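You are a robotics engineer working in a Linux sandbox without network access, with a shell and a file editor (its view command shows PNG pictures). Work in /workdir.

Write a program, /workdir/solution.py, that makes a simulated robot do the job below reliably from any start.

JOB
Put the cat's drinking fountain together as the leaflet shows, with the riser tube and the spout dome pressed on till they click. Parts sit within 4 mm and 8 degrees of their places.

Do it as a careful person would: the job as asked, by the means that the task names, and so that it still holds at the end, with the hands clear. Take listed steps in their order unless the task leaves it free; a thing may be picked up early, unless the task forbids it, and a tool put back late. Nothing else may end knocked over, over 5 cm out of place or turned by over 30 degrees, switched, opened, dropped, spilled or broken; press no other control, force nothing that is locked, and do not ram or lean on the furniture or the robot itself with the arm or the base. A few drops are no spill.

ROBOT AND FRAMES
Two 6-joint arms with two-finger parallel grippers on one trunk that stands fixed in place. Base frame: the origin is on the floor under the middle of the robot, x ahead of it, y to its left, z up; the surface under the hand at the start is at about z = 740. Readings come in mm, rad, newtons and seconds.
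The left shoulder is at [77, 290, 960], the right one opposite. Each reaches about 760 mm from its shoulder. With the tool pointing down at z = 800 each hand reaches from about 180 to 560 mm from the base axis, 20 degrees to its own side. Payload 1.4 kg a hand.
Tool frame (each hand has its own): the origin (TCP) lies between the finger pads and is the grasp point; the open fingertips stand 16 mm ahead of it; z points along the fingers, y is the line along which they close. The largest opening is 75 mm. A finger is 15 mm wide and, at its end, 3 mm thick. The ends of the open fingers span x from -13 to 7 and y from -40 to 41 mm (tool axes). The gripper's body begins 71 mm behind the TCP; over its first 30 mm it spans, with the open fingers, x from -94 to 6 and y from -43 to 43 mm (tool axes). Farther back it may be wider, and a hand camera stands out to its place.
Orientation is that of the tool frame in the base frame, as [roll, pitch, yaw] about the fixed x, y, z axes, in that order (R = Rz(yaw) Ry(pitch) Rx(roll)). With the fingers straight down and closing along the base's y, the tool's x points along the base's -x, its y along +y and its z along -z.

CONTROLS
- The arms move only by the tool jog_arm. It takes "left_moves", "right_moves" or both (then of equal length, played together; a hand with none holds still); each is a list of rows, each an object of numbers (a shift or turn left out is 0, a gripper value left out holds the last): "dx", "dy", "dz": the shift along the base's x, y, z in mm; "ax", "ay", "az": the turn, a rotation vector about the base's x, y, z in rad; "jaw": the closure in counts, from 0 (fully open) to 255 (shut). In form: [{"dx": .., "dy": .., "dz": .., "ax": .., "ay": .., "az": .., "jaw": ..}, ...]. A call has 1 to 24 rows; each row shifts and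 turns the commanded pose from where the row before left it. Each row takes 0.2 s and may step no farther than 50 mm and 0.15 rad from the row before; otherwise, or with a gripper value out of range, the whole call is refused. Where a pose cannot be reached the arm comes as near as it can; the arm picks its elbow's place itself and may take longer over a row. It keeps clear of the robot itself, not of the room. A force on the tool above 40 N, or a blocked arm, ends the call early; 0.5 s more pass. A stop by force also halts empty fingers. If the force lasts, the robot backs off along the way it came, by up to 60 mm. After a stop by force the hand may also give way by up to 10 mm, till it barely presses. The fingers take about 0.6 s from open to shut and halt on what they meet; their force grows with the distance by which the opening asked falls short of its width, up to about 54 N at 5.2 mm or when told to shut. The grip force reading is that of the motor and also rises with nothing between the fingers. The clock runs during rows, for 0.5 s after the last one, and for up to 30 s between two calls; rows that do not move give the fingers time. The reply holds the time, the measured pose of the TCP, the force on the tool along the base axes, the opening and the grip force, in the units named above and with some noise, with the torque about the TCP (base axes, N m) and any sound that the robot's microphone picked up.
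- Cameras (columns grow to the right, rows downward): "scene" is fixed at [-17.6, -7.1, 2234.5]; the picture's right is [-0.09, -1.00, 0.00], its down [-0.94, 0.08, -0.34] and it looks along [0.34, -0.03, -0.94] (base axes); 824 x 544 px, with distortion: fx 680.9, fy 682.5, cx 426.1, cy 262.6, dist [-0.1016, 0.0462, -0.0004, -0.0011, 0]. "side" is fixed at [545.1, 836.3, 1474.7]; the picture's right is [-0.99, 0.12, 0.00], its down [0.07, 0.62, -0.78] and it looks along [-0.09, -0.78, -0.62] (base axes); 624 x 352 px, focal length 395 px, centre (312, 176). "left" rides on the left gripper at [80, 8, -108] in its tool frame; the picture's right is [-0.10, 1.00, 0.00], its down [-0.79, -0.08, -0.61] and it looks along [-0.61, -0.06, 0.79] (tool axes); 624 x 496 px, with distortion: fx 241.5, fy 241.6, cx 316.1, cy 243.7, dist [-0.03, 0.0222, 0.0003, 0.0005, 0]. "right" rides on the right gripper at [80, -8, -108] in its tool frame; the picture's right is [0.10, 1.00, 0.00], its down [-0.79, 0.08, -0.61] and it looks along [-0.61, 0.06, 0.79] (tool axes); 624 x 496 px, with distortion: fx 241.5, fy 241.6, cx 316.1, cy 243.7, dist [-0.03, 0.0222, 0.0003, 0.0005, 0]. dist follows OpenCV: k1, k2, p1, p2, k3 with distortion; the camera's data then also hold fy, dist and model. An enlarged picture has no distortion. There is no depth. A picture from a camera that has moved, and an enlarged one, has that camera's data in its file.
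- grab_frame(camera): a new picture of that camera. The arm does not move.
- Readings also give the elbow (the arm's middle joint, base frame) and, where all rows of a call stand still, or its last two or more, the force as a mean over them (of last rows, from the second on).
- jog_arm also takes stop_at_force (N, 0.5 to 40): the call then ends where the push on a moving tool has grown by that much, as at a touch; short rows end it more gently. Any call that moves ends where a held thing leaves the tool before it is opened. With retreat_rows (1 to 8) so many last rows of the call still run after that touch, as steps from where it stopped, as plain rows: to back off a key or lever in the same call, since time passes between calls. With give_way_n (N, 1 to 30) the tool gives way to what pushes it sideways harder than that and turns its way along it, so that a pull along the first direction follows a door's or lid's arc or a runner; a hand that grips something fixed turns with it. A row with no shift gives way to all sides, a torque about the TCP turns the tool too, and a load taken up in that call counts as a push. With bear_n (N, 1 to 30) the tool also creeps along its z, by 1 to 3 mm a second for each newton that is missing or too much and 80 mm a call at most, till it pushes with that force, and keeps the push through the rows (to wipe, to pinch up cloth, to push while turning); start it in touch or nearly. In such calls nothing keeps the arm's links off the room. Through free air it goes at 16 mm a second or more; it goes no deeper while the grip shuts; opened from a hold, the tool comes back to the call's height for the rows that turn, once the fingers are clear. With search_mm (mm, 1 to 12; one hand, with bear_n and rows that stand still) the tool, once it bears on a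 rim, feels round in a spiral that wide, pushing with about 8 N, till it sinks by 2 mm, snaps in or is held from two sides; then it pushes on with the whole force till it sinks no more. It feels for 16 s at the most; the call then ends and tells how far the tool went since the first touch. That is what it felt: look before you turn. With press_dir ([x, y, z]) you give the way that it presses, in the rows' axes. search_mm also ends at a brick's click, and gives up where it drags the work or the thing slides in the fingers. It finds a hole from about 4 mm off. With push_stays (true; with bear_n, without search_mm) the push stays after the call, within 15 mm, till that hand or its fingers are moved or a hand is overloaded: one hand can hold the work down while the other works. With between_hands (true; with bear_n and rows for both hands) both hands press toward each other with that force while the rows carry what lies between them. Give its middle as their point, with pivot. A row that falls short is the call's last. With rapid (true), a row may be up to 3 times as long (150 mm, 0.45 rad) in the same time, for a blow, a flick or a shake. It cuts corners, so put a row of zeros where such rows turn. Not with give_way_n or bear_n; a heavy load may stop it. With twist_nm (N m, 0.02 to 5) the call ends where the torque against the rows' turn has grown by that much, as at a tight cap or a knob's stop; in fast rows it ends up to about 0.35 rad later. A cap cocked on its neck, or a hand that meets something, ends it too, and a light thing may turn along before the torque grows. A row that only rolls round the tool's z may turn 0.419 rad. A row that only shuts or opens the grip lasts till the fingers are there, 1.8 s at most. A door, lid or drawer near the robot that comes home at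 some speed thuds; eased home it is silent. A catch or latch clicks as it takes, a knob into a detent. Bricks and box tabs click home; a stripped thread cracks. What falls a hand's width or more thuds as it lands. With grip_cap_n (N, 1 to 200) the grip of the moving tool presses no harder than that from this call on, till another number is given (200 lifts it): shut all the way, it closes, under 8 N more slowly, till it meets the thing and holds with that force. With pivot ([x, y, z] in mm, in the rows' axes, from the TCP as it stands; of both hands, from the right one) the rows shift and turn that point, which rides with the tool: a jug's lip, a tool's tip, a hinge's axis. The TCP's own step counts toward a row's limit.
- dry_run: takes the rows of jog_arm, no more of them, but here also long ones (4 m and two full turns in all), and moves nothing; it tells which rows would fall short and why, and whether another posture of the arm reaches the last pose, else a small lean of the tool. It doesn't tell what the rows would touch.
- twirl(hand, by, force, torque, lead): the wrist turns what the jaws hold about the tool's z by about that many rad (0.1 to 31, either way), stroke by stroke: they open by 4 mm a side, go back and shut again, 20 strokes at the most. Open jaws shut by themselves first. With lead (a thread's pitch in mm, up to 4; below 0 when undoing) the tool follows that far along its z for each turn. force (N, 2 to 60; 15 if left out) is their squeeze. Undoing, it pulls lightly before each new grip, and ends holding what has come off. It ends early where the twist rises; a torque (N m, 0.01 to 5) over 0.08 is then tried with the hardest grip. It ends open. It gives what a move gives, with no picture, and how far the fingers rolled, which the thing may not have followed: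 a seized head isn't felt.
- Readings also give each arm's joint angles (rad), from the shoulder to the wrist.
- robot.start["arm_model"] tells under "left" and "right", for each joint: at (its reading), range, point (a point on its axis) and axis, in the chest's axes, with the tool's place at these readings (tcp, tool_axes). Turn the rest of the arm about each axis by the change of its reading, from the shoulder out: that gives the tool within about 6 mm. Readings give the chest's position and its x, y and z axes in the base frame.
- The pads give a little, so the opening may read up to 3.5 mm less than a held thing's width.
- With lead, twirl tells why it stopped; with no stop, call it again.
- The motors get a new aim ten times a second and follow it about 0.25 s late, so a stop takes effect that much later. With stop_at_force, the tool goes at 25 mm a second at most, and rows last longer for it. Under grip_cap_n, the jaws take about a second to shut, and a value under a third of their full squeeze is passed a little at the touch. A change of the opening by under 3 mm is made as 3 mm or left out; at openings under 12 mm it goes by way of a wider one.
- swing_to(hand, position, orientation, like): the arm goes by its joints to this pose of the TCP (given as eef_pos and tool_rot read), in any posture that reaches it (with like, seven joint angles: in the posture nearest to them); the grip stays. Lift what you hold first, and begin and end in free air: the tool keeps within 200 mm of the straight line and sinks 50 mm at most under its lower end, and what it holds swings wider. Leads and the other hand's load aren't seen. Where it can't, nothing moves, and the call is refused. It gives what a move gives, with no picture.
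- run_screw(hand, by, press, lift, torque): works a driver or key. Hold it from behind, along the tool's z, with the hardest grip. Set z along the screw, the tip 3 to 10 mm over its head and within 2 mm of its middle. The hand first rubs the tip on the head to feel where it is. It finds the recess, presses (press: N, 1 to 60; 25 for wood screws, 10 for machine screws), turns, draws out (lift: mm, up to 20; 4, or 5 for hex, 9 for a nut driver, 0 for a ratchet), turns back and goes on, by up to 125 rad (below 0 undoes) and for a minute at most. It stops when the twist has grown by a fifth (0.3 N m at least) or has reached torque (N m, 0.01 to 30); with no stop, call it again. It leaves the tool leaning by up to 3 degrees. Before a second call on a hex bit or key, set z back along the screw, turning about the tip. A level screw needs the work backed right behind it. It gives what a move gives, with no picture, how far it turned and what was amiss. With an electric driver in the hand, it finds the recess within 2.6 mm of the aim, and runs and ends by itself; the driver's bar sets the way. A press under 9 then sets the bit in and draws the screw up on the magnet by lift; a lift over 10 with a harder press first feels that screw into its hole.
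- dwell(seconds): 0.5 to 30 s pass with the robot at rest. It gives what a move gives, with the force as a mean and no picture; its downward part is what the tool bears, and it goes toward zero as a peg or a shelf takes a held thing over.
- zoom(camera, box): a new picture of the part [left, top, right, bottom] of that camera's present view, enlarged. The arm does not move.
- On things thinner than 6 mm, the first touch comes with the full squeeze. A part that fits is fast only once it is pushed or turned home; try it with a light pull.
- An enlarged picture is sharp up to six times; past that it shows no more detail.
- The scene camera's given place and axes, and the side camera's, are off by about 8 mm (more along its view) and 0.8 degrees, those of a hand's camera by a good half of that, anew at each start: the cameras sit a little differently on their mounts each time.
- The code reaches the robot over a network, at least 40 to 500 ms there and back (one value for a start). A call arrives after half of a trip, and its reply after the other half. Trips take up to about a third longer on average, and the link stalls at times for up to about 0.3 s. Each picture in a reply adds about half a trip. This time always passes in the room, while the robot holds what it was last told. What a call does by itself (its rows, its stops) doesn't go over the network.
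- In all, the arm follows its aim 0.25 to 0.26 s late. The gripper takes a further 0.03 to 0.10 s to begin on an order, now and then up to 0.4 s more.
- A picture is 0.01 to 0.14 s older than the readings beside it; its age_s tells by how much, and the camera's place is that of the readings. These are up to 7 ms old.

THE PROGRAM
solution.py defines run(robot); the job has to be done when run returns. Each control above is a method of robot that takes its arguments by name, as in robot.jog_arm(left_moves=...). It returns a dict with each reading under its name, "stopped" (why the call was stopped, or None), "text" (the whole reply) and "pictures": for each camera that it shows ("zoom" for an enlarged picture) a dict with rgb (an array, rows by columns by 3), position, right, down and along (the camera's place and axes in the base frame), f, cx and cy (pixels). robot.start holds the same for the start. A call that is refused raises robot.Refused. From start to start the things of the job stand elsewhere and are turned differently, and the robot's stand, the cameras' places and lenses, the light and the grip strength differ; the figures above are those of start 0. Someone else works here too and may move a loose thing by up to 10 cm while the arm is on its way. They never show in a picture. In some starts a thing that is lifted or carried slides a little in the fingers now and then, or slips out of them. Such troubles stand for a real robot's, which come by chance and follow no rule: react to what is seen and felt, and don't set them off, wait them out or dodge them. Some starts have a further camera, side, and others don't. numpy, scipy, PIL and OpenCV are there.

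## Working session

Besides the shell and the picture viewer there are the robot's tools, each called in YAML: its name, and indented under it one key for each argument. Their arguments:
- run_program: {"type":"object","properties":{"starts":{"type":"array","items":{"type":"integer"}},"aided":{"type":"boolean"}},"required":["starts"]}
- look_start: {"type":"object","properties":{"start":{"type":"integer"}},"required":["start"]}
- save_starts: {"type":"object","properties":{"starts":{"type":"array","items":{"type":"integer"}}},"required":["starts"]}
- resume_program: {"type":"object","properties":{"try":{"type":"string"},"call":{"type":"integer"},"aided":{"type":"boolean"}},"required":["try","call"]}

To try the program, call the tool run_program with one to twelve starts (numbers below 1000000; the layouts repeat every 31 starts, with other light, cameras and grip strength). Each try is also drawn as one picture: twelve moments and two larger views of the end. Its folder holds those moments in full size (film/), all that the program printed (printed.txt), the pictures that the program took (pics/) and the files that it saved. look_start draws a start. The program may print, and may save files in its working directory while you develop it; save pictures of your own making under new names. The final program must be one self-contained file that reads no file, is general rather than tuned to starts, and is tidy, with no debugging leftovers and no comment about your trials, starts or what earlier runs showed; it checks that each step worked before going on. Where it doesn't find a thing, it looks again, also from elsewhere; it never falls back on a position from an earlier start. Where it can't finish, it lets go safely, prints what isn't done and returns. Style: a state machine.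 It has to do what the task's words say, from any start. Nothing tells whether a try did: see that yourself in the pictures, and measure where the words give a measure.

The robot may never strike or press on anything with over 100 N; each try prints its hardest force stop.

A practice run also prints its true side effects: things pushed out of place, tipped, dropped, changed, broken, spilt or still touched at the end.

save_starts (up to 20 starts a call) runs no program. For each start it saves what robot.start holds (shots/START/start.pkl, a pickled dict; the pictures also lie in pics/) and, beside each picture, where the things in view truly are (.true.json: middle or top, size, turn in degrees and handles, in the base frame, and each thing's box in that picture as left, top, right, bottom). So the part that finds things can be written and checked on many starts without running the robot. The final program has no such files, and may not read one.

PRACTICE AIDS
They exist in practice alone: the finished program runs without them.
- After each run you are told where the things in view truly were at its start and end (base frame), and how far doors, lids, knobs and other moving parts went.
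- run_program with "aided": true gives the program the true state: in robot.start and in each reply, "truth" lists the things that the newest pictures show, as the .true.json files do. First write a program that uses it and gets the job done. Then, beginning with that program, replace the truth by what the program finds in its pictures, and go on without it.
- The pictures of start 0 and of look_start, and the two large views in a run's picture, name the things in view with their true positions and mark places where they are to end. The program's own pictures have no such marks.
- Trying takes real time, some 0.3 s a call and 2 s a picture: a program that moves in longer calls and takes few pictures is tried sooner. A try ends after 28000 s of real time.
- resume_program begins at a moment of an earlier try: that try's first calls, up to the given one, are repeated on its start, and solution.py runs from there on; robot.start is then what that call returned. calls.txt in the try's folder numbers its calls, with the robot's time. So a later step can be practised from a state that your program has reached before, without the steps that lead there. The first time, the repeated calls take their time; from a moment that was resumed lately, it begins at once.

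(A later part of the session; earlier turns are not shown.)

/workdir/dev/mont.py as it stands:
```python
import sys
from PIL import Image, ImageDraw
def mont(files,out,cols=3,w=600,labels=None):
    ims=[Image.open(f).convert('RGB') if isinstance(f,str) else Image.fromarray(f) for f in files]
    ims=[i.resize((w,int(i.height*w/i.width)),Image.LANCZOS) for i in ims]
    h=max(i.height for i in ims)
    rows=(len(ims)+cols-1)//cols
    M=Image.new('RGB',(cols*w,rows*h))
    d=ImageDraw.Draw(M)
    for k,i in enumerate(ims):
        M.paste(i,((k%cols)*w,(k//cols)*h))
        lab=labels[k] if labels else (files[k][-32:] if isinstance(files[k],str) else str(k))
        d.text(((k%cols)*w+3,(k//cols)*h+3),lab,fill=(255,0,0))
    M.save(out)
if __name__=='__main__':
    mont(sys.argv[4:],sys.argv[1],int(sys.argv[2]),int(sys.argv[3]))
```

```bash
cd /workdir; head -70 runs/003_start18/printed.txt | cut -c1-420 ; ls runs/003_start18/pics | head
```

```text
/workdir/runs/003_start18 True 2
go t 1.5 cmd [400. 150. 900.] err [-1.8  4.6  2.9] [ 0.61 -0.   -0.32] F [-2.1, -0.4, 0.7] None []
time: 1.5
left_eef_pos: [398.2, 154.6, 902.9]
left_tool_rot: [3.131, 0.0, 3.136]
left_wrist_force: [-2.1, -0.4, 0.7]
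left_torque: [0.0, -0.02, -0.02]
left_opening: 75.0
left_finger_force: 0.0
left_joint angles: [0.368, 0.562, 0.0, 1.408, 1.175, 1.58, 0.363]
left_elbow: [210.0, 241.9, 1182.9]
right_eef_pos: [257.0, -99.9, 1030.6]
right_tool_rot: [-3.142, 0.018, -3.138]
right_wrist_force: [-0.2, -0.4, -0.5]
right_torque: [0.01, -0.03, 0.02]
right_opening: 75.0
right_finger_force: 0.0
right_joint angles: [0.7, 0.162, 0.0, 1.443, 1.52, 1.581, 0.695]
right_elbow: [107.9, -259.1, 1220.1]
left joints allow a turn about the tool's z of: [2.443, -1.745]
chest position: [0.0, -0.1, 960.0]
chest axes: [[1.0, 0.0, 0.0], [0.0, 1.0, 0.0], [0.0, 0.0, 1.0]]
['stopped', 'text', 'time', 'left_eef_pos', 'left_tool_rot', 'left_wrist_force', 'left_torque', 'left_opening', 'left_finger_force', 'left_joint angles', 'left_elbow', 'right_eef_pos', 'right_tool_rot', 'right_wrist_force', 'right_torque', 'right_opening', 'right_finger_force', 'right_joint angles', 'right_elbow', "left joints allow a turn about the tool's z of", 'chest position', 'chest axes', 'pictures']
hold t 2.4 cmd [400. 150. 900.] err [-1.8  4.5  2.9] [ 0.61 -0.   -0.32] F [-1.5, 0.5, -0.4] None []
hold t 3.2 cmd [400. 150. 900.] err [-1.8  4.5  2.9] [ 0.61 -0.   -0.32] F [-1.2, 0.9, -0.2] None []
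ax0 t 4.0 cmd [401. 150. 900.] err [-1.2  4.2  2.1] [ 0.61 -0.12 -0.32] F [-0.5, 0.3, 0.2] None []
ax0 t 4.9 cmd [402. 150. 900.] err [-0.8  3.7  2.3] [ 0.49 -0.17 -0.32] F [0.0, 0.5, 0.5] None []
ax0 t 5.8 cmd [403. 150. 900.] err [-0.7  3.1  3. ] [ 0.38 -0.4  -0.32] F [-1.3, -0.1, -0.5] None []
ax0 t 6.6 cmd [404. 150. 900.] err [-0.1  2.6  2.2] [ 0.38 -0.4  -0.32] F [-0.8, 0.8, -0.7] None []
ax0 t 7.5 cmd [405. 150. 900.] err [0.2 2.6 2.4] [ 0.38 -0.52 -0.2 ] F [-0.3, 0.5, 1.2] None []
ax0 t 8.3 cmd [406. 150. 900.] err [0.7 1.7 2.3] [ 0.32 -0.69 -0.2 ] F [-1.0, 0.3, -0.9] None []
ax0 t 9.2 cmd [407. 150. 900.] err [1.1 1.7 2.3] [ 0.32 -0.8  -0.2 ] F [-1.9, 0.5, 0.0] None []
ax0 t 10.0 cmd [408. 150. 900.] err [0.2 1.7 2.3] [ 0.32 -0.8  -0.2 ] F [-0.9, 0.2, 0.2] None []
ax0 t 10.8 cmd [407. 150. 900.] err [1.7 1.2 2.2] [ 0.32 -0.92 -0.2 ] F [-1.1, 0.5, -0.1] None []
ax0 t 11.7 cmd [406. 150. 900.] err [2.7 1.3 2.2] [ 0.32 -0.92 -0.2 ] F [0.8, -0.5, 0.7] None []
ax0 t 12.6 cmd [405. 150. 900.] err [3.6 0.9 2.3] [ 0.2  -0.92 -0.2 ] F [0.5, -0.8, -0.1] None []
ax0 t 13.4 cmd [404. 150. 900.] err [3.6 1.  1.4] [ 0.26 -0.69 -0.32] F [1.3, 0.6, 0.0] None []
ax0 t 14.2 cmd [403. 150. 900.] err [ 2.7  1.9 -0.1] [ 0.49 -0.29 -0.32] F [0.2, 0.2, 0.1] None []
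ax0 t 15.1 cmd [402. 150. 900.] err [ 2.6  1.7 -0.9] [ 0.49 -0.12 -0.32] F [2.5, -0.6, 0.4] None []
ax0 t 15.9 cmd [401. 150. 900.] err [ 1.1  2.8 -2.7] [ 0.72  0.51 -0.21] F [0.7, -0.2, -0.6] None []
ax0 t 16.8 cmd [400. 150. 900.] err [ 1.   2.8 -3.3] [ 0.84  0.57 -0.32] F [1.1, 0.4, 0.7] None []
ax0 t 17.6 cmd [399. 150. 900.] err [ 0.1  3.4 -4.1] [ 0.9   0.8  -0.33] F [3.3, -0.9, 1.2] None []
ax0 t 18.5 cmd [398. 150. 900.] err [ 0.3  3.5 -4.7] [ 0.9   0.97 -0.33] F [1.4, -0.5, 0.6] None []
ax0 t 19.3 cmd [397. 150. 900.] err [-0.1  3.4 -4.7] [ 1.01  1.09 -0.27] F [1.2, -0.8, 1.2] None []
ax0 t 20.2 cmd [396. 150. 900.] err [-0.7  3.9 -3.8] [ 1.01  1.09 -0.27] F [1.5, -0.7, 0.0] None []
ax1 t 21.0 cmd [396. 151. 900.] err [-0.7  2.9 -3.8] [ 1.01  1.09 -0.27] F [1.1, -0.2, -0.3] None []
ax1 t 21.9 cmd [396. 152. 900.] err [-1.   2.2 -4.2] [ 1.01  1.09 -0.27] F [1.2, -1.1, 1.0] None []
ax1 t 22.7 cmd [396. 153. 900.] err [-1.4  2.1 -4.3] [ 1.01  1.2  -0.22] F [2.0, -1.0, -0.8] None []
ax1 t 23.6 cmd [396. 154. 900.] err [-1.   1.9 -5.2] [ 1.01  1.2  -0.1 ] F [2.0, -1.3, 0.2] None []
ax1 t 24.4 cmd [396. 155. 900.] err [-1.2  0.5 -4.5] [ 0.9   1.03 -0.21] F [2.0, -0.9, 0.7] None []
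ax1 t 25.3 cmd [396. 156. 900.] err [-1.   0.5 -4.4] [ 1.01  1.09 -0.1 ] F [0.9, -1.1, 0.7] None []
ax1 t 26.1 cmd [396. 157. 900.] err [-1.5  0.2 -4. ] [ 1.01  1.09 -0.1 ] F [0.8, -1.1, -0.2] None []
ax1 t 27.0 cmd [396. 158. 900.] err [-1.3 -0.4 -4.1] [1.01 1.09 0.01] F [1.6, -1.4, 1.2] None []
ax1 t 27.8 cmd [396. 157. 900.] err [-1.4  0.5 -4. ] [1.01 1.09 0.01] F [2.0, -1.3, 0.0] None []
ax1 t 28.6 cmd [396. 156. 900.] err [-1.7  1.2 -4.1] [ 1.01  1.09 -0.1 ] F [0.6, 0.2, 0.6] None []
ax1 t 29.5 cmd [396. 155. 900.] err [-1.9  2.  -4.1] [ 1.01  1.09 -0.1 ] F [0.8, -0.1, 0.4] None []
ax1 t 30.4 cmd [396. 154. 900.] err [-2.2  2.4 -3.9] [ 1.01  1.09 -0.22] F [0.5, 0.1, -0.3] None []
ax1 t 31.2 cmd [396. 153. 900.] err [-2.3  3.  -3.9] [ 1.01  1.09 -0.22] F [0.9, -0.5, 0.3] None []
ax1 t 32.0 cmd [396. 152. 900.] err [-2.4  3.9 -3.9] [ 1.01  1.09 -0.33] F [0.1, -0.4, -0.5] None []
ax1 t 32.9 cmd [396. 151. 900.] err [-2.8  4.5 -4.1] [ 1.01  1.09 -0.33] F [0.1, 0.2, -0.2] None []
ax1 t 33.8 cmd [396. 150. 900.] err [-3.   4.6 -3.8] [ 1.01  1.09 -0.33] F [-0.2, 0.1, -0.2] None []
ax1 t 34.6 cmd [396. 149. 900.] err [-3.1  5.2 -3.8] [ 1.01  1.09 -0.33] F [0.1, 0.4, -1.1] None []
ax1 t 35.4 cmd [396. 148. 900.] err [-3.1  4.6 -3.7] [ 0.9   0.97 -0.33] F [-0.1, 0.6, 0.7] None []
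ax1 t 36.3 cmd [396. 147. 900.] err [-2.8  4.7 -3.6] [ 0.9   0.91 -0.33] F [-1.4, 1.5, -0.5] None []
ax1 t 37.1 cmd [396. 146. 900.] err [-3.7  4.8 -3.4] [ 0.9   0.97 -0.33] F [-0.7, 0.9, 0.3] None []
ax2 t 38.0 cmd [396. 146. 901.] err [-2.2  4.1 -3.1] [ 0.78  0.69 -0.27] F [-0.3, 0.0, -0.8] None []
ax2 t 38.8 cmd [396. 146. 902.] err [-1.4  3.6 -3.1] [ 0.66  0.46 -0.15] F [-0.5, 0.2, 0.5] None []
ax2 t 39.7 cmd [396. 146. 903.] err [-0.3  3.4 -3.1] [ 0.61  0.29 -0.21] F [-1.4, 0.5, -0.8] None []
ax2 t 40.5 cmd [396. 146. 904.] err [-0.2  2.8 -3.9] [ 0.61  0.23 -0.21] F [-0.5, 0.4, 0.2] None []
ax2 t 41.4 cmd [396. 146. 905.] err [ 0.7  2.6 -3.5] [ 0.49  0.06 -0.21] F [-0.7, 0.2, -1.0] None []
000_left.json
000_left.png
000_right.json
000_right.png
000_scene.json
000_scene.png
000_side.json
000_side.png
```

```bash
cd /workdir; cat > dev/kin.py <<'EOF'
import numpy as np
from scipy.spatial.transform import Rotation as Rot
np.set_printoptions(precision=2,suppress=True,linewidth=170)
ROOT={'left':np.array([60.,300.,960.]),'right':np.array([60.,-300.,960.])}
L1,L2,BEND=264.0,np.hypot(60,245),np.arctan2(60,245)
def rx(a): c,s=np.cos(a),np.sin(a); return np.array([[1,0,0],[0,c,-s],[0,s,c]])
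def ry(a): c,s=np.cos(a),np.sin(a); return np.array([[c,0,s],[0,1,0],[-s,0,c]])
def rz(a): c,s=np.cos(a),np.sin(a); return np.array([[c,-s,0],[s,c,0],[0,0,1]])
def fk(side,q):
    B=rz(q[0]);f=q[1]+q[2];t=f+q[3]
    w=np.array([20+L1*np.sin(q[1])+L2*np.sin(f-BEND)+74*np.sin(t),0,L1*np.cos(q[1])+L2*np.cos(f-BEND)+74*np.cos(t)])
    R=B@ry(t)@rx(q[4])@rz(q[5])
    return ROOT[side]+B@w+R@[44,0,166.3],R
def ik(side,p,R):
    w=p-R@[44,0,166.3]-ROOT[side]
    a1=np.arctan2(w[1],w[0]);M=rz(-a1)@R
    a5=-np.arcsin(M[1,2]);t=np.arctan2(M[0,2],M[2,2])%(2*np.pi);a6=np.arctan2(M[1,0],M[1,1])
    r=np.hypot(w[0],w[1])-20-74*np.sin(t);z=w[2]-74*np.cos(t)
    d=np.hypot(r,z);e=np.arccos(np.clip((d*d-L1*L1-L2*L2)/(2*L1*L2),-1,1))
    q2=np.arctan2(r,z)-np.arctan2(L2*np.sin(e),L1+L2*np.cos(e));q3=e+BEND
    return np.array([a1,q2,q3,t-q2-q3,a5,a6])
def pose(r,s): return np.array(r[s+'_eef_pos']),Rot.from_euler('xyz',r[s+'_tool_rot']).as_matrix()
def joints(r,s):
    q=r[s+'_joint angles'];g=1 if s=='right' else -1
    return np.array([g*q[0],q[1],q[3],q[4],g*(q[5]-np.pi/2),g*q[6]])
def down(yaw,tilt=0): return rz(np.radians(yaw))@ry(np.radians(180-tilt))
EOF
cat > solution.py <<'EOF'
import sys; sys.path.insert(0,'/workdir/dev')
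from kin import *
import pickle
def run(robot):
    log=[]
    for s,tp,tR in (('left',[400,150,860],down(0)),('right',[450,-200,860],down(60))):
        r=robot.dwell(seconds=0.5)
        c=list(pose(r,s))
        print('ik check',1000*(ik(s,*c)-joints(r,s)))
        def mv(p,R=None,step=40,extra=0,**kw):
            R=c[1] if R is None else R
            d=np.array(p,float)-c[0];w=Rot.from_matrix(R@c[1].T).as_rotvec()
            n=int(max(1,np.ceil(np.linalg.norm(d)/step),np.ceil(np.linalg.norm(w)/0.14)))
            rows=[dict(zip(('dx','dy','dz','ax','ay','az'),map(float,np.r_[d,w]/n)))]*n+[{'dx':0}]*extra
            r=robot.jog_arm(**{s+'_moves':rows},**kw)
            c[0]=np.array(p,float);c[1]=R
            return r
        r=mv(tp,tR)
        q0=ik(s,*c)
        seq=list(np.arange(1,16)*2)+list(30-np.arange(1,31)*2)+[-20,-10,0,10,20,30,0,-30,0,60,0,-60,0]
        for k in seq:
            q=q0+k*0.001*np.array([1,1,-1,1,1,1])
            r=mv(*fk(s,q))
            log.append((s,k,q,ik(s,*pose(r,s)),joints(r,s),r[s+'_wrist_force']))
    pickle.dump(log,open('log.pkl','wb'))
EOF
```

```text
(no output)
```

run_program:
  starts: [18,5]
  aided: true

```text
start 18: the program ran to its end; ended at 105 s after 120 calls; force stops 0; side effects: none; picture: runs/004_start18/film.png
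truly, at the start (base frame, mm): fountain tank middle [418.0, 46.0, 782.0], turned -6.0 degrees; fountain pump middle [263.0, 89.0, 763.0], turned 64.0 degrees; foam block middle [401.0, 217.0, 755.0], turned -34.0 degrees; pump cover middle [507.0, 228.0, 760.0], turned -149.0 degrees; filter deck middle [420.0, 402.0, 752.0], turned -125.0 degrees; carbon filter middle [256.0, 244.0, 749.0], turned -164.0 degrees; drinking plate middle [450.0, -341.0, 754.0], turned -62.0 degrees; riser tube middle [256.0, -257.0, 790.0], turned -114.0 degrees; spout dome middle [414.0, -118.0, 757.0], turned 105.0 degrees; drying stand middle [240.0, -294.0, 753.0], turned -114.0 degrees
truly, at the end (base frame, mm): fountain tank middle [418.0, 46.0, 782.0], turned -6.0 degrees; fountain pump middle [263.0, 89.0, 763.0], turned 64.0 degrees; foam block middle [401.0, 217.0, 755.0], turned -34.0 degrees; pump cover middle [507.0, 228.0, 760.0], turned -149.0 degrees; filter deck middle [420.0, 402.0, 752.0], turned -125.0 degrees; carbon filter middle [256.0, 244.0, 749.0], turned -164.0 degrees; drinking plate middle [450.0, -341.0, 754.0], turned -62.0 degrees; riser tube middle [256.0, -257.0, 790.0], turned -114.0 degrees; spout dome middle [414.0, -118.0, 757.0], turned 105.0 degrees; drying stand middle [240.0, -294.0, 753.0], turned -114.0 degrees; leaflet middle [714.0, -8.0, 873.0], turned -81.0 degrees
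ik check [-0.22 -0.56  0.86 -0.2   0.71 -1.79]
ik check [-0.7   1.44  0.23  0.85  1.02 -0.38]

start 5: the program ran to its end; ended at 98 s after 120 calls; force stops 0; side effects: none; picture: runs/004_start5/film.png
truly, at the start (base frame, mm): fountain tank middle [592.0, 33.0, 782.0], turned 85.0 degrees; fountain pump middle [417.0, 499.0, 763.0], turned -24.0 degrees; foam block middle [580.0, 183.0, 755.0], turned -119.0 degrees; pump cover middle [420.0, 88.0, 760.0], turned -9.0 degrees; filter deck middle [520.0, 329.0, 752.0], turned -172.0 degrees; carbon filter middle [378.0, 393.0, 749.0], turned -73.0 degrees; drinking plate middle [722.0, -290.0, 754.0], turned -33.0 degrees; riser tube middle [456.0, -229.0, 790.0], turned -97.0 degrees; spout dome middle [425.0, -127.0, 757.0], turned 71.0 degrees; drying stand middle [451.0, -268.0, 753.0], turned -97.0 degrees
truly, at the end (base frame, mm): fountain tank middle [592.0, 33.0, 782.0], turned 85.0 degrees; fountain pump middle [417.0, 499.0, 763.0], turned -24.0 degrees; foam block middle [580.0, 183.0, 755.0], turned -119.0 degrees; pump cover middle [420.0, 88.0, 760.0], turned -9.0 degrees; filter deck middle [520.0, 329.0, 752.0], turned -172.0 degrees; carbon filter middle [378.0, 393.0, 749.0], turned -73.0 degrees; drinking plate middle [722.0, -290.0, 754.0], turned -33.0 degrees; riser tube middle [456.0, -229.0, 790.0], turned -97.0 degrees; spout dome middle [425.0, -127.0, 757.0], turned 71.0 degrees; drying stand middle [451.0, -268.0, 753.0], turned -97.0 degrees; leaflet middle [834.0, 194.0, 873.0], turned -100.0 degrees
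ik check [-0.44 -0.71  0.85 -1.13  1.36  0.19]
ik check [-1.06  0.21  1.04  0.2  -0.36 -0.46]
```

```bash
cd /workdir; python -c "import matplotlib" ; cat > dev/plot.py <<'EOF'
import numpy as np, cv2
def plot(series,size=(300,220),title='',xl=None,yl=None):
    im=np.full((size[1],size[0],3),255,np.uint8)
    X=np.concatenate([s[0] for s in series]);Y=np.concatenate([s[1] for s in series])
    xl=xl or (X.min(),X.max()+1e-9);yl=yl or (Y.min(),Y.max()+1e-9)
    f=lambda x,y:(int(10+(x-xl[0])/(xl[1]-xl[0])*(size[0]-20)),int(size[1]-10-(y-yl[0])/(yl[1]-yl[0])*(size[1]-30)))
    cv2.line(im,f(xl[0],0),f(xl[1],0),(200,200,200))
    for s,c in zip(series,[(255,0,0),(0,0,255),(0,150,0),(0,0,0),(200,0,200),(0,180,180)]):
        P=[f(*p) for p in zip(*s)]
        for a,b in zip(P,P[1:]): cv2.line(im,a,b,c)
        for a in P: cv2.circle(im,a,2,c,-1)
    cv2.putText(im,f'{title} y[{yl[0]:.0f},{yl[1]:.0f}]',(5,12),0,0.4,(0,0,0))
    return im
EOF
cat > /tmp/p.py <<'EOF'
import sys; sys.path.insert(0,'/workdir/dev')
from plot import *
import pickle
from PIL import Image
rows=[]
for f in ('runs/004_start18','runs/004_start5'):
  log=pickle.load(open(f+'/log.pkl','rb'))
  for s in('left','right'):
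    L=[l for l in log if l[0]==s]
    k=np.arange(len(L));e=np.array([l[3]-l[2] for l in L])*1000;e2=np.array([l[4]-l[2] for l in L])*1000
    rows.append(np.hstack([plot([(k,e[:,j]),(k,e2[:,j])],title=f'{s} j{j+1}',yl=(-25,25)) for j in range(6)]))
Image.fromarray(np.vstack(rows)).save('/tmp/a.png')
EOF
python /tmp/p.py
```

```text
Traceback (most recent call last):
  File "<string>", line 1, in <module>
    import matplotlib
ModuleNotFoundError: No module named 'matplotlib'
```

View /tmp/a.png

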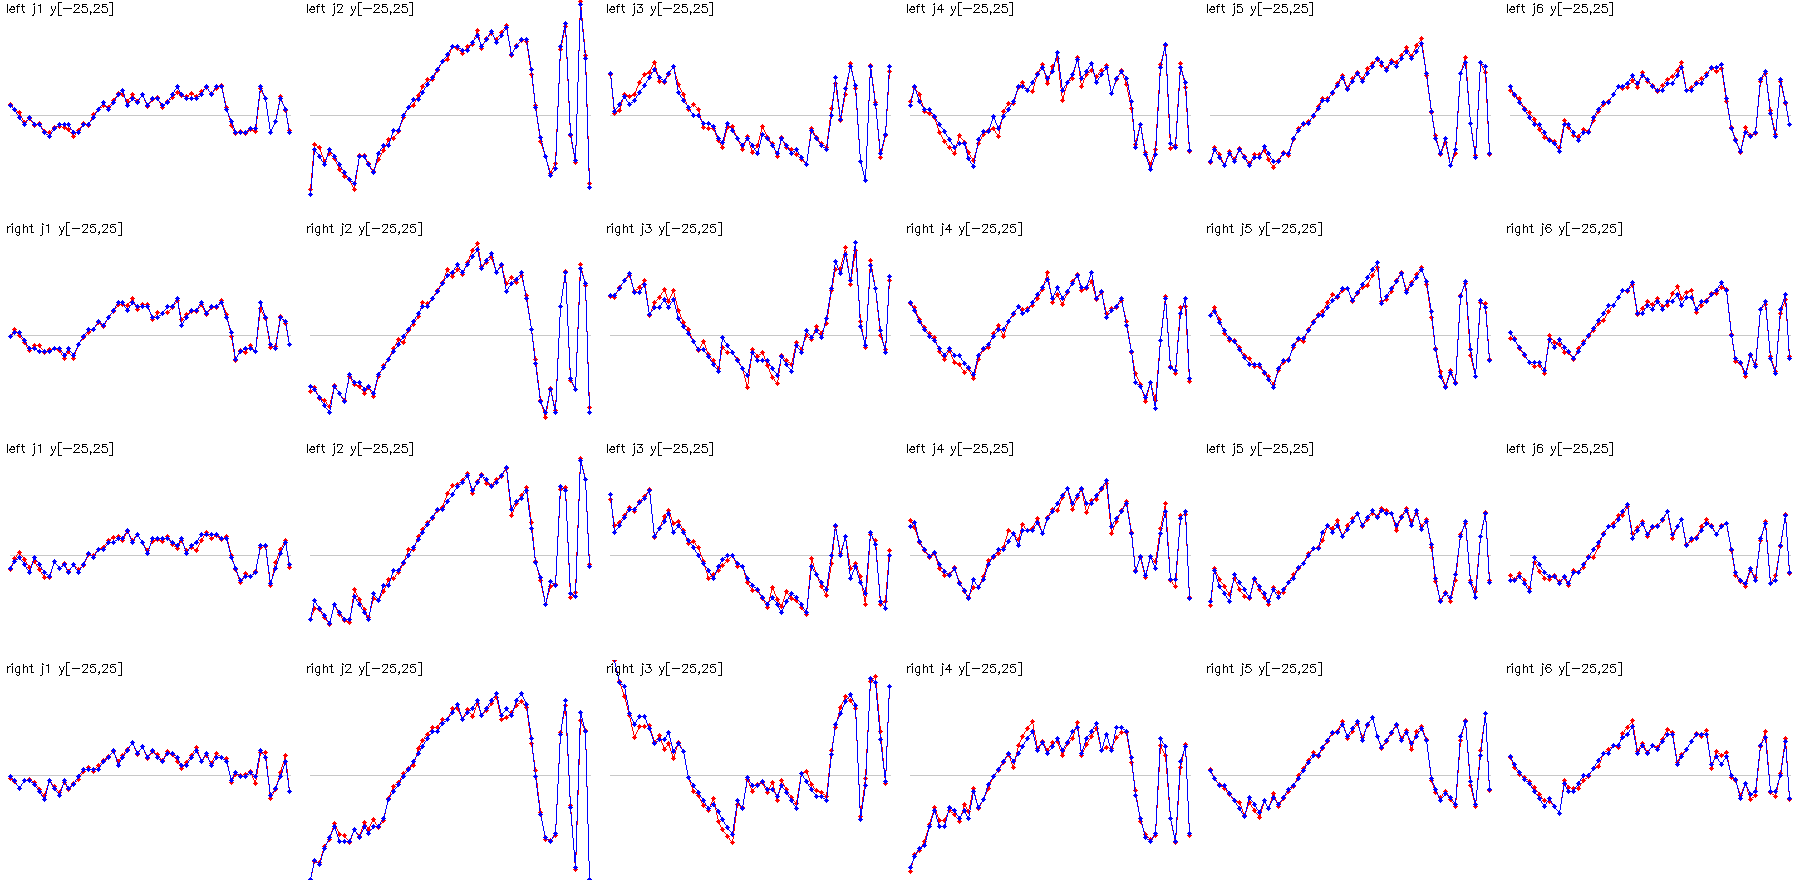

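```bash
cd /workdir; cat > dev/drv.py <<'EOF'
from kin import *
import pickle
class Drv:
    def __init__(s,robot):
        s.robot=robot;s.r=robot.start;s.c={h:list(pose(s.r,h)) for h in('left','right')};s.log=[]
        s.truth={t['name']:t for t in s.r.get('truth',[])}
    def mv(s,h,p,R=None,step=45,extra=0,jaw=None,**kw):
        c=s.c[h];R=c[1] if R is None else R;p=np.array(p,float)
        qa,qb=ik(h,*c),ik(h,p,R)
        n=int(max(1,np.ceil(np.linalg.norm(p-c[0])/step*1.2),np.ceil(np.abs(qb-qa).max()/0.1)))
        rows=[];P=c
        for k in range(1,n+1):
            Q=fk(h,qa+(qb-qa)*k/n);Q=(c[0]+(p-c[0])*k/n,Q[1] if k<n else R)
            rows.append(dict(zip(('dx','dy','dz','ax','ay','az'),map(float,np.r_[Q[0]-P[0],Rot.from_matrix(Q[1]@P[1].T).as_rotvec()]))));P=Q
        if jaw is not None: rows[0]['jaw']=jaw
        rows+=[{'dx':0}]*extra
        for k in range(0,len(rows),24): s.r=s.robot.jog_arm(**{h+'_moves':rows[k:k+24]},**kw)
        if s.r['stopped']: print('STOP',s.r['stopped'])
        s.c[h]=[p,R];return s.r
    def shot(s,cam,box=None,tag=''):
        r=s.robot.grab_frame(camera=cam) if box is None else s.robot.zoom(camera=cam,box=[int(b) for b in box])
        pic=list(r['pictures'].values())[0]
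        for t in r.get('truth',[]): s.truth[t['name']]=t
        s.log.append(dict(cam=cam,tag=tag,pic=pic,box=box,read={k:v for k,v in s.r.items() if k not in('pictures','text')},truth=dict(s.truth)))
        return pic
    def save(s): pickle.dump(s.log,open('log.pkl','wb'))
def corners(t):
    h=np.array(t['size'])/2
    return np.array([[a,b,c] for a in(-1,1) for b in(-1,1) for c in(-1,1)])*h@rz(np.radians(t['yaw'])).T+t['centre']
def proj(pic,P):
    X=(P-pic['position'])@np.array([pic['right'],pic['down'],pic['along']]).T
    return X[:,:2]/X[:,2:]*pic['f']+[pic['cx'],pic['cy']]
def boxof(pic,P,m):
    u=proj(pic,P);H,W=pic['rgb'].shape[:2]
    return np.clip(np.r_[u.min(0)-m,u.max(0)+m],0,[W,H,W,H])
EOF
cat > solution.py <<'EOF'
import sys; sys.path.insert(0,'/workdir/dev')
from drv import *
def run(robot):
    d=Drv(robot)
    park={'left':[250,520,960],'right':[250,-520,960]}
    for h in park: d.mv(h,park[h],down(45 if h=='left' else -45))
    for cam in('scene','side'):
        pic=d.shot(cam)
        for n,t in list(d.truth.items()):
            if n not in('leaflet','riser tube'): d.shot(cam,boxof(pic,corners(t),14),n)
    for h,names in(('left',['filter deck','pump cover','foam block','carbon filter','fountain pump','fountain tank']),('right',['drinking plate','riser tube','spout dome','fountain tank'])):
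        for n in names:
            t=d.truth[n];c=np.array(t['centre']);az=np.degrees(np.arctan2(*(c-ROOT[h])[1::-1]))
            big=t['size'][0]>100
            for yaw in(-90,-30,30,90):
                R=down(az+yaw,10 if big else 0)
                p=np.r_[c[:2],max(t['foot_top_z'][1]+(90 if big else 45),850)]-R[:,0]*(-20 if big else 10)*[1,1,0]
                q=ik(h,p,R)
                if np.linalg.norm(fk(h,q)[0]-p)>1 or abs(q[3])>1.53: print('skip',n,yaw,q);continue
                d.mv(h,np.r_[d.c[h][0][:2],max(d.c[h][0][2],880)]);d.mv(h,np.r_[p[:2],max(p[2],880)],R);d.mv(h,p,R)
                pic=d.shot(h,None,n);d.shot(h,boxof(pic,corners(t),25),n)
        d.mv(h,d.c[h][0]+[0,0,30]);d.mv(h,park[h],down(45 if h=='left' else -45))
    d.save()
EOF
```

```text
(no output)
```

run_program:
  starts: [18]
  aided: true

```text
start 18: the program ran to its end; ended at 249 s after 223 calls; force stops 0; side effects: none; picture: runs/005_start18/film.png
truly, at the start (base frame, mm): fountain tank middle [418.0, 46.0, 782.0], turned -6.0 degrees; fountain pump middle [263.0, 89.0, 763.0], turned 64.0 degrees; foam block middle [401.0, 217.0, 755.0], turned -34.0 degrees; pump cover middle [507.0, 228.0, 760.0], turned -149.0 degrees; filter deck middle [420.0, 402.0, 752.0], turned -125.0 degrees; carbon filter middle [256.0, 244.0, 749.0], turned -164.0 degrees; drinking plate middle [450.0, -341.0, 754.0], turned -62.0 degrees; riser tube middle [256.0, -257.0, 790.0], turned -114.0 degrees; spout dome middle [414.0, -118.0, 757.0], turned 105.0 degrees; drying stand middle [240.0, -294.0, 753.0], turned -114.0 degrees
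truly, at the end (base frame, mm): fountain tank middle [418.0, 46.0, 782.0], turned -6.0 degrees; fountain pump middle [263.0, 89.0, 763.0], turned 64.0 degrees; foam block middle [401.0, 217.0, 755.0], turned -34.0 degrees; pump cover middle [507.0, 228.0, 760.0], turned -149.0 degrees; filter deck middle [420.0, 402.0, 752.0], turned -125.0 degrees; carbon filter middle [256.0, 244.0, 749.0], turned -164.0 degrees; drinking plate middle [450.0, -341.0, 754.0], turned -62.0 degrees; riser tube middle [256.0, -257.0, 790.0], turned -114.0 degrees; spout dome middle [414.0, -118.0, 757.0], turned 105.0 degrees; drying stand middle [240.0, -294.0, 753.0], turned -114.0 degrees
skip fountain tank -90 [0.78 1.17 0.24 1.73 0.17 1.58]
skip fountain tank 90 [ 0.76  1.17  0.24  1.73 -0.17 -1.58]
```

```bash
cd /workdir; cat > /tmp/p.py <<'EOF'
import sys; sys.path.insert(0,'/workdir/dev')
from mont import mont
import pickle
L=pickle.load(open('runs/005_start18/log.pkl','rb'))
print([(i,l['cam'][:2],l['tag'].split()[-1][:5] if l['tag'] else '') for i,l in enumerate(L) if l['box'] is not None])
Z=[i for i,l in enumerate(L) if l['box'] is not None and l['cam'] in('left','right')]
Z=Z[::2]
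mont([L[i]['pic']['rgb'] for i in Z],'/tmp/a.png',5,380,[str(i) for i in Z])
EOF
python /tmp/p.py
```

```text
[(1, 'sc', 'tank'), (2, 'sc', 'pump'), (3, 'sc', 'block'), (4, 'sc', 'cover'), (5, 'sc', 'deck'), (6, 'sc', 'filte'), (7, 'sc', 'plate'), (8, 'sc', 'dome'), (9, 'sc', 'stand'), (11, 'si', 'tank'), (12, 'si', 'pump'), (13, 'si', 'block'), (14, 'si', 'cover'), (15, 'si', 'deck'), (16, 'si', 'filte'), (17, 'si', 'plate'), (18, 'si', 'dome'), (19, 'si', 'stand'), (21, 'le', 'deck'), (23, 'le', 'deck'), (25, 'le', 'deck'), (27, 'le', 'deck'), (29, 'le', 'cover'), (31, 'le', 'cover'), (33, 'le', 'cover'), (35, 'le', 'cover'), (37, 'le', 'block'), (39, 'le', 'block'), (41, 'le', 'block'), (43, 'le', 'block'), (45, 'le', 'filte'), (47, 'le', 'filte'), (49, 'le', 'filte'), (51, 'le', 'filte'), (53, 'le', 'pump'), (55, 'le', 'pump'), (57, 'le', 'pump'), (59, 'le', 'pump'), (61, 'le', 'tank'), (63, 'le', 'tank'), (65, 'le', 'tank'), (67, 'le', 'tank'), (69, 'ri', 'plate'), (71, 'ri', 'plate'), (73, 'ri', 'plate'), (75, 'ri', 'plate'), (77, 'ri', 'tube'), (79, 'ri', 'tube'), (81, 'ri', 'tube'), (83, 'ri', 'tube'), (85, 'ri', 'dome'), (87, 'ri', 'dome'), (89, 'ri', 'dome'), (91, 'ri', 'dome'), (93, 'ri', 'tank'), (95, 'ri', 'tank')]
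```

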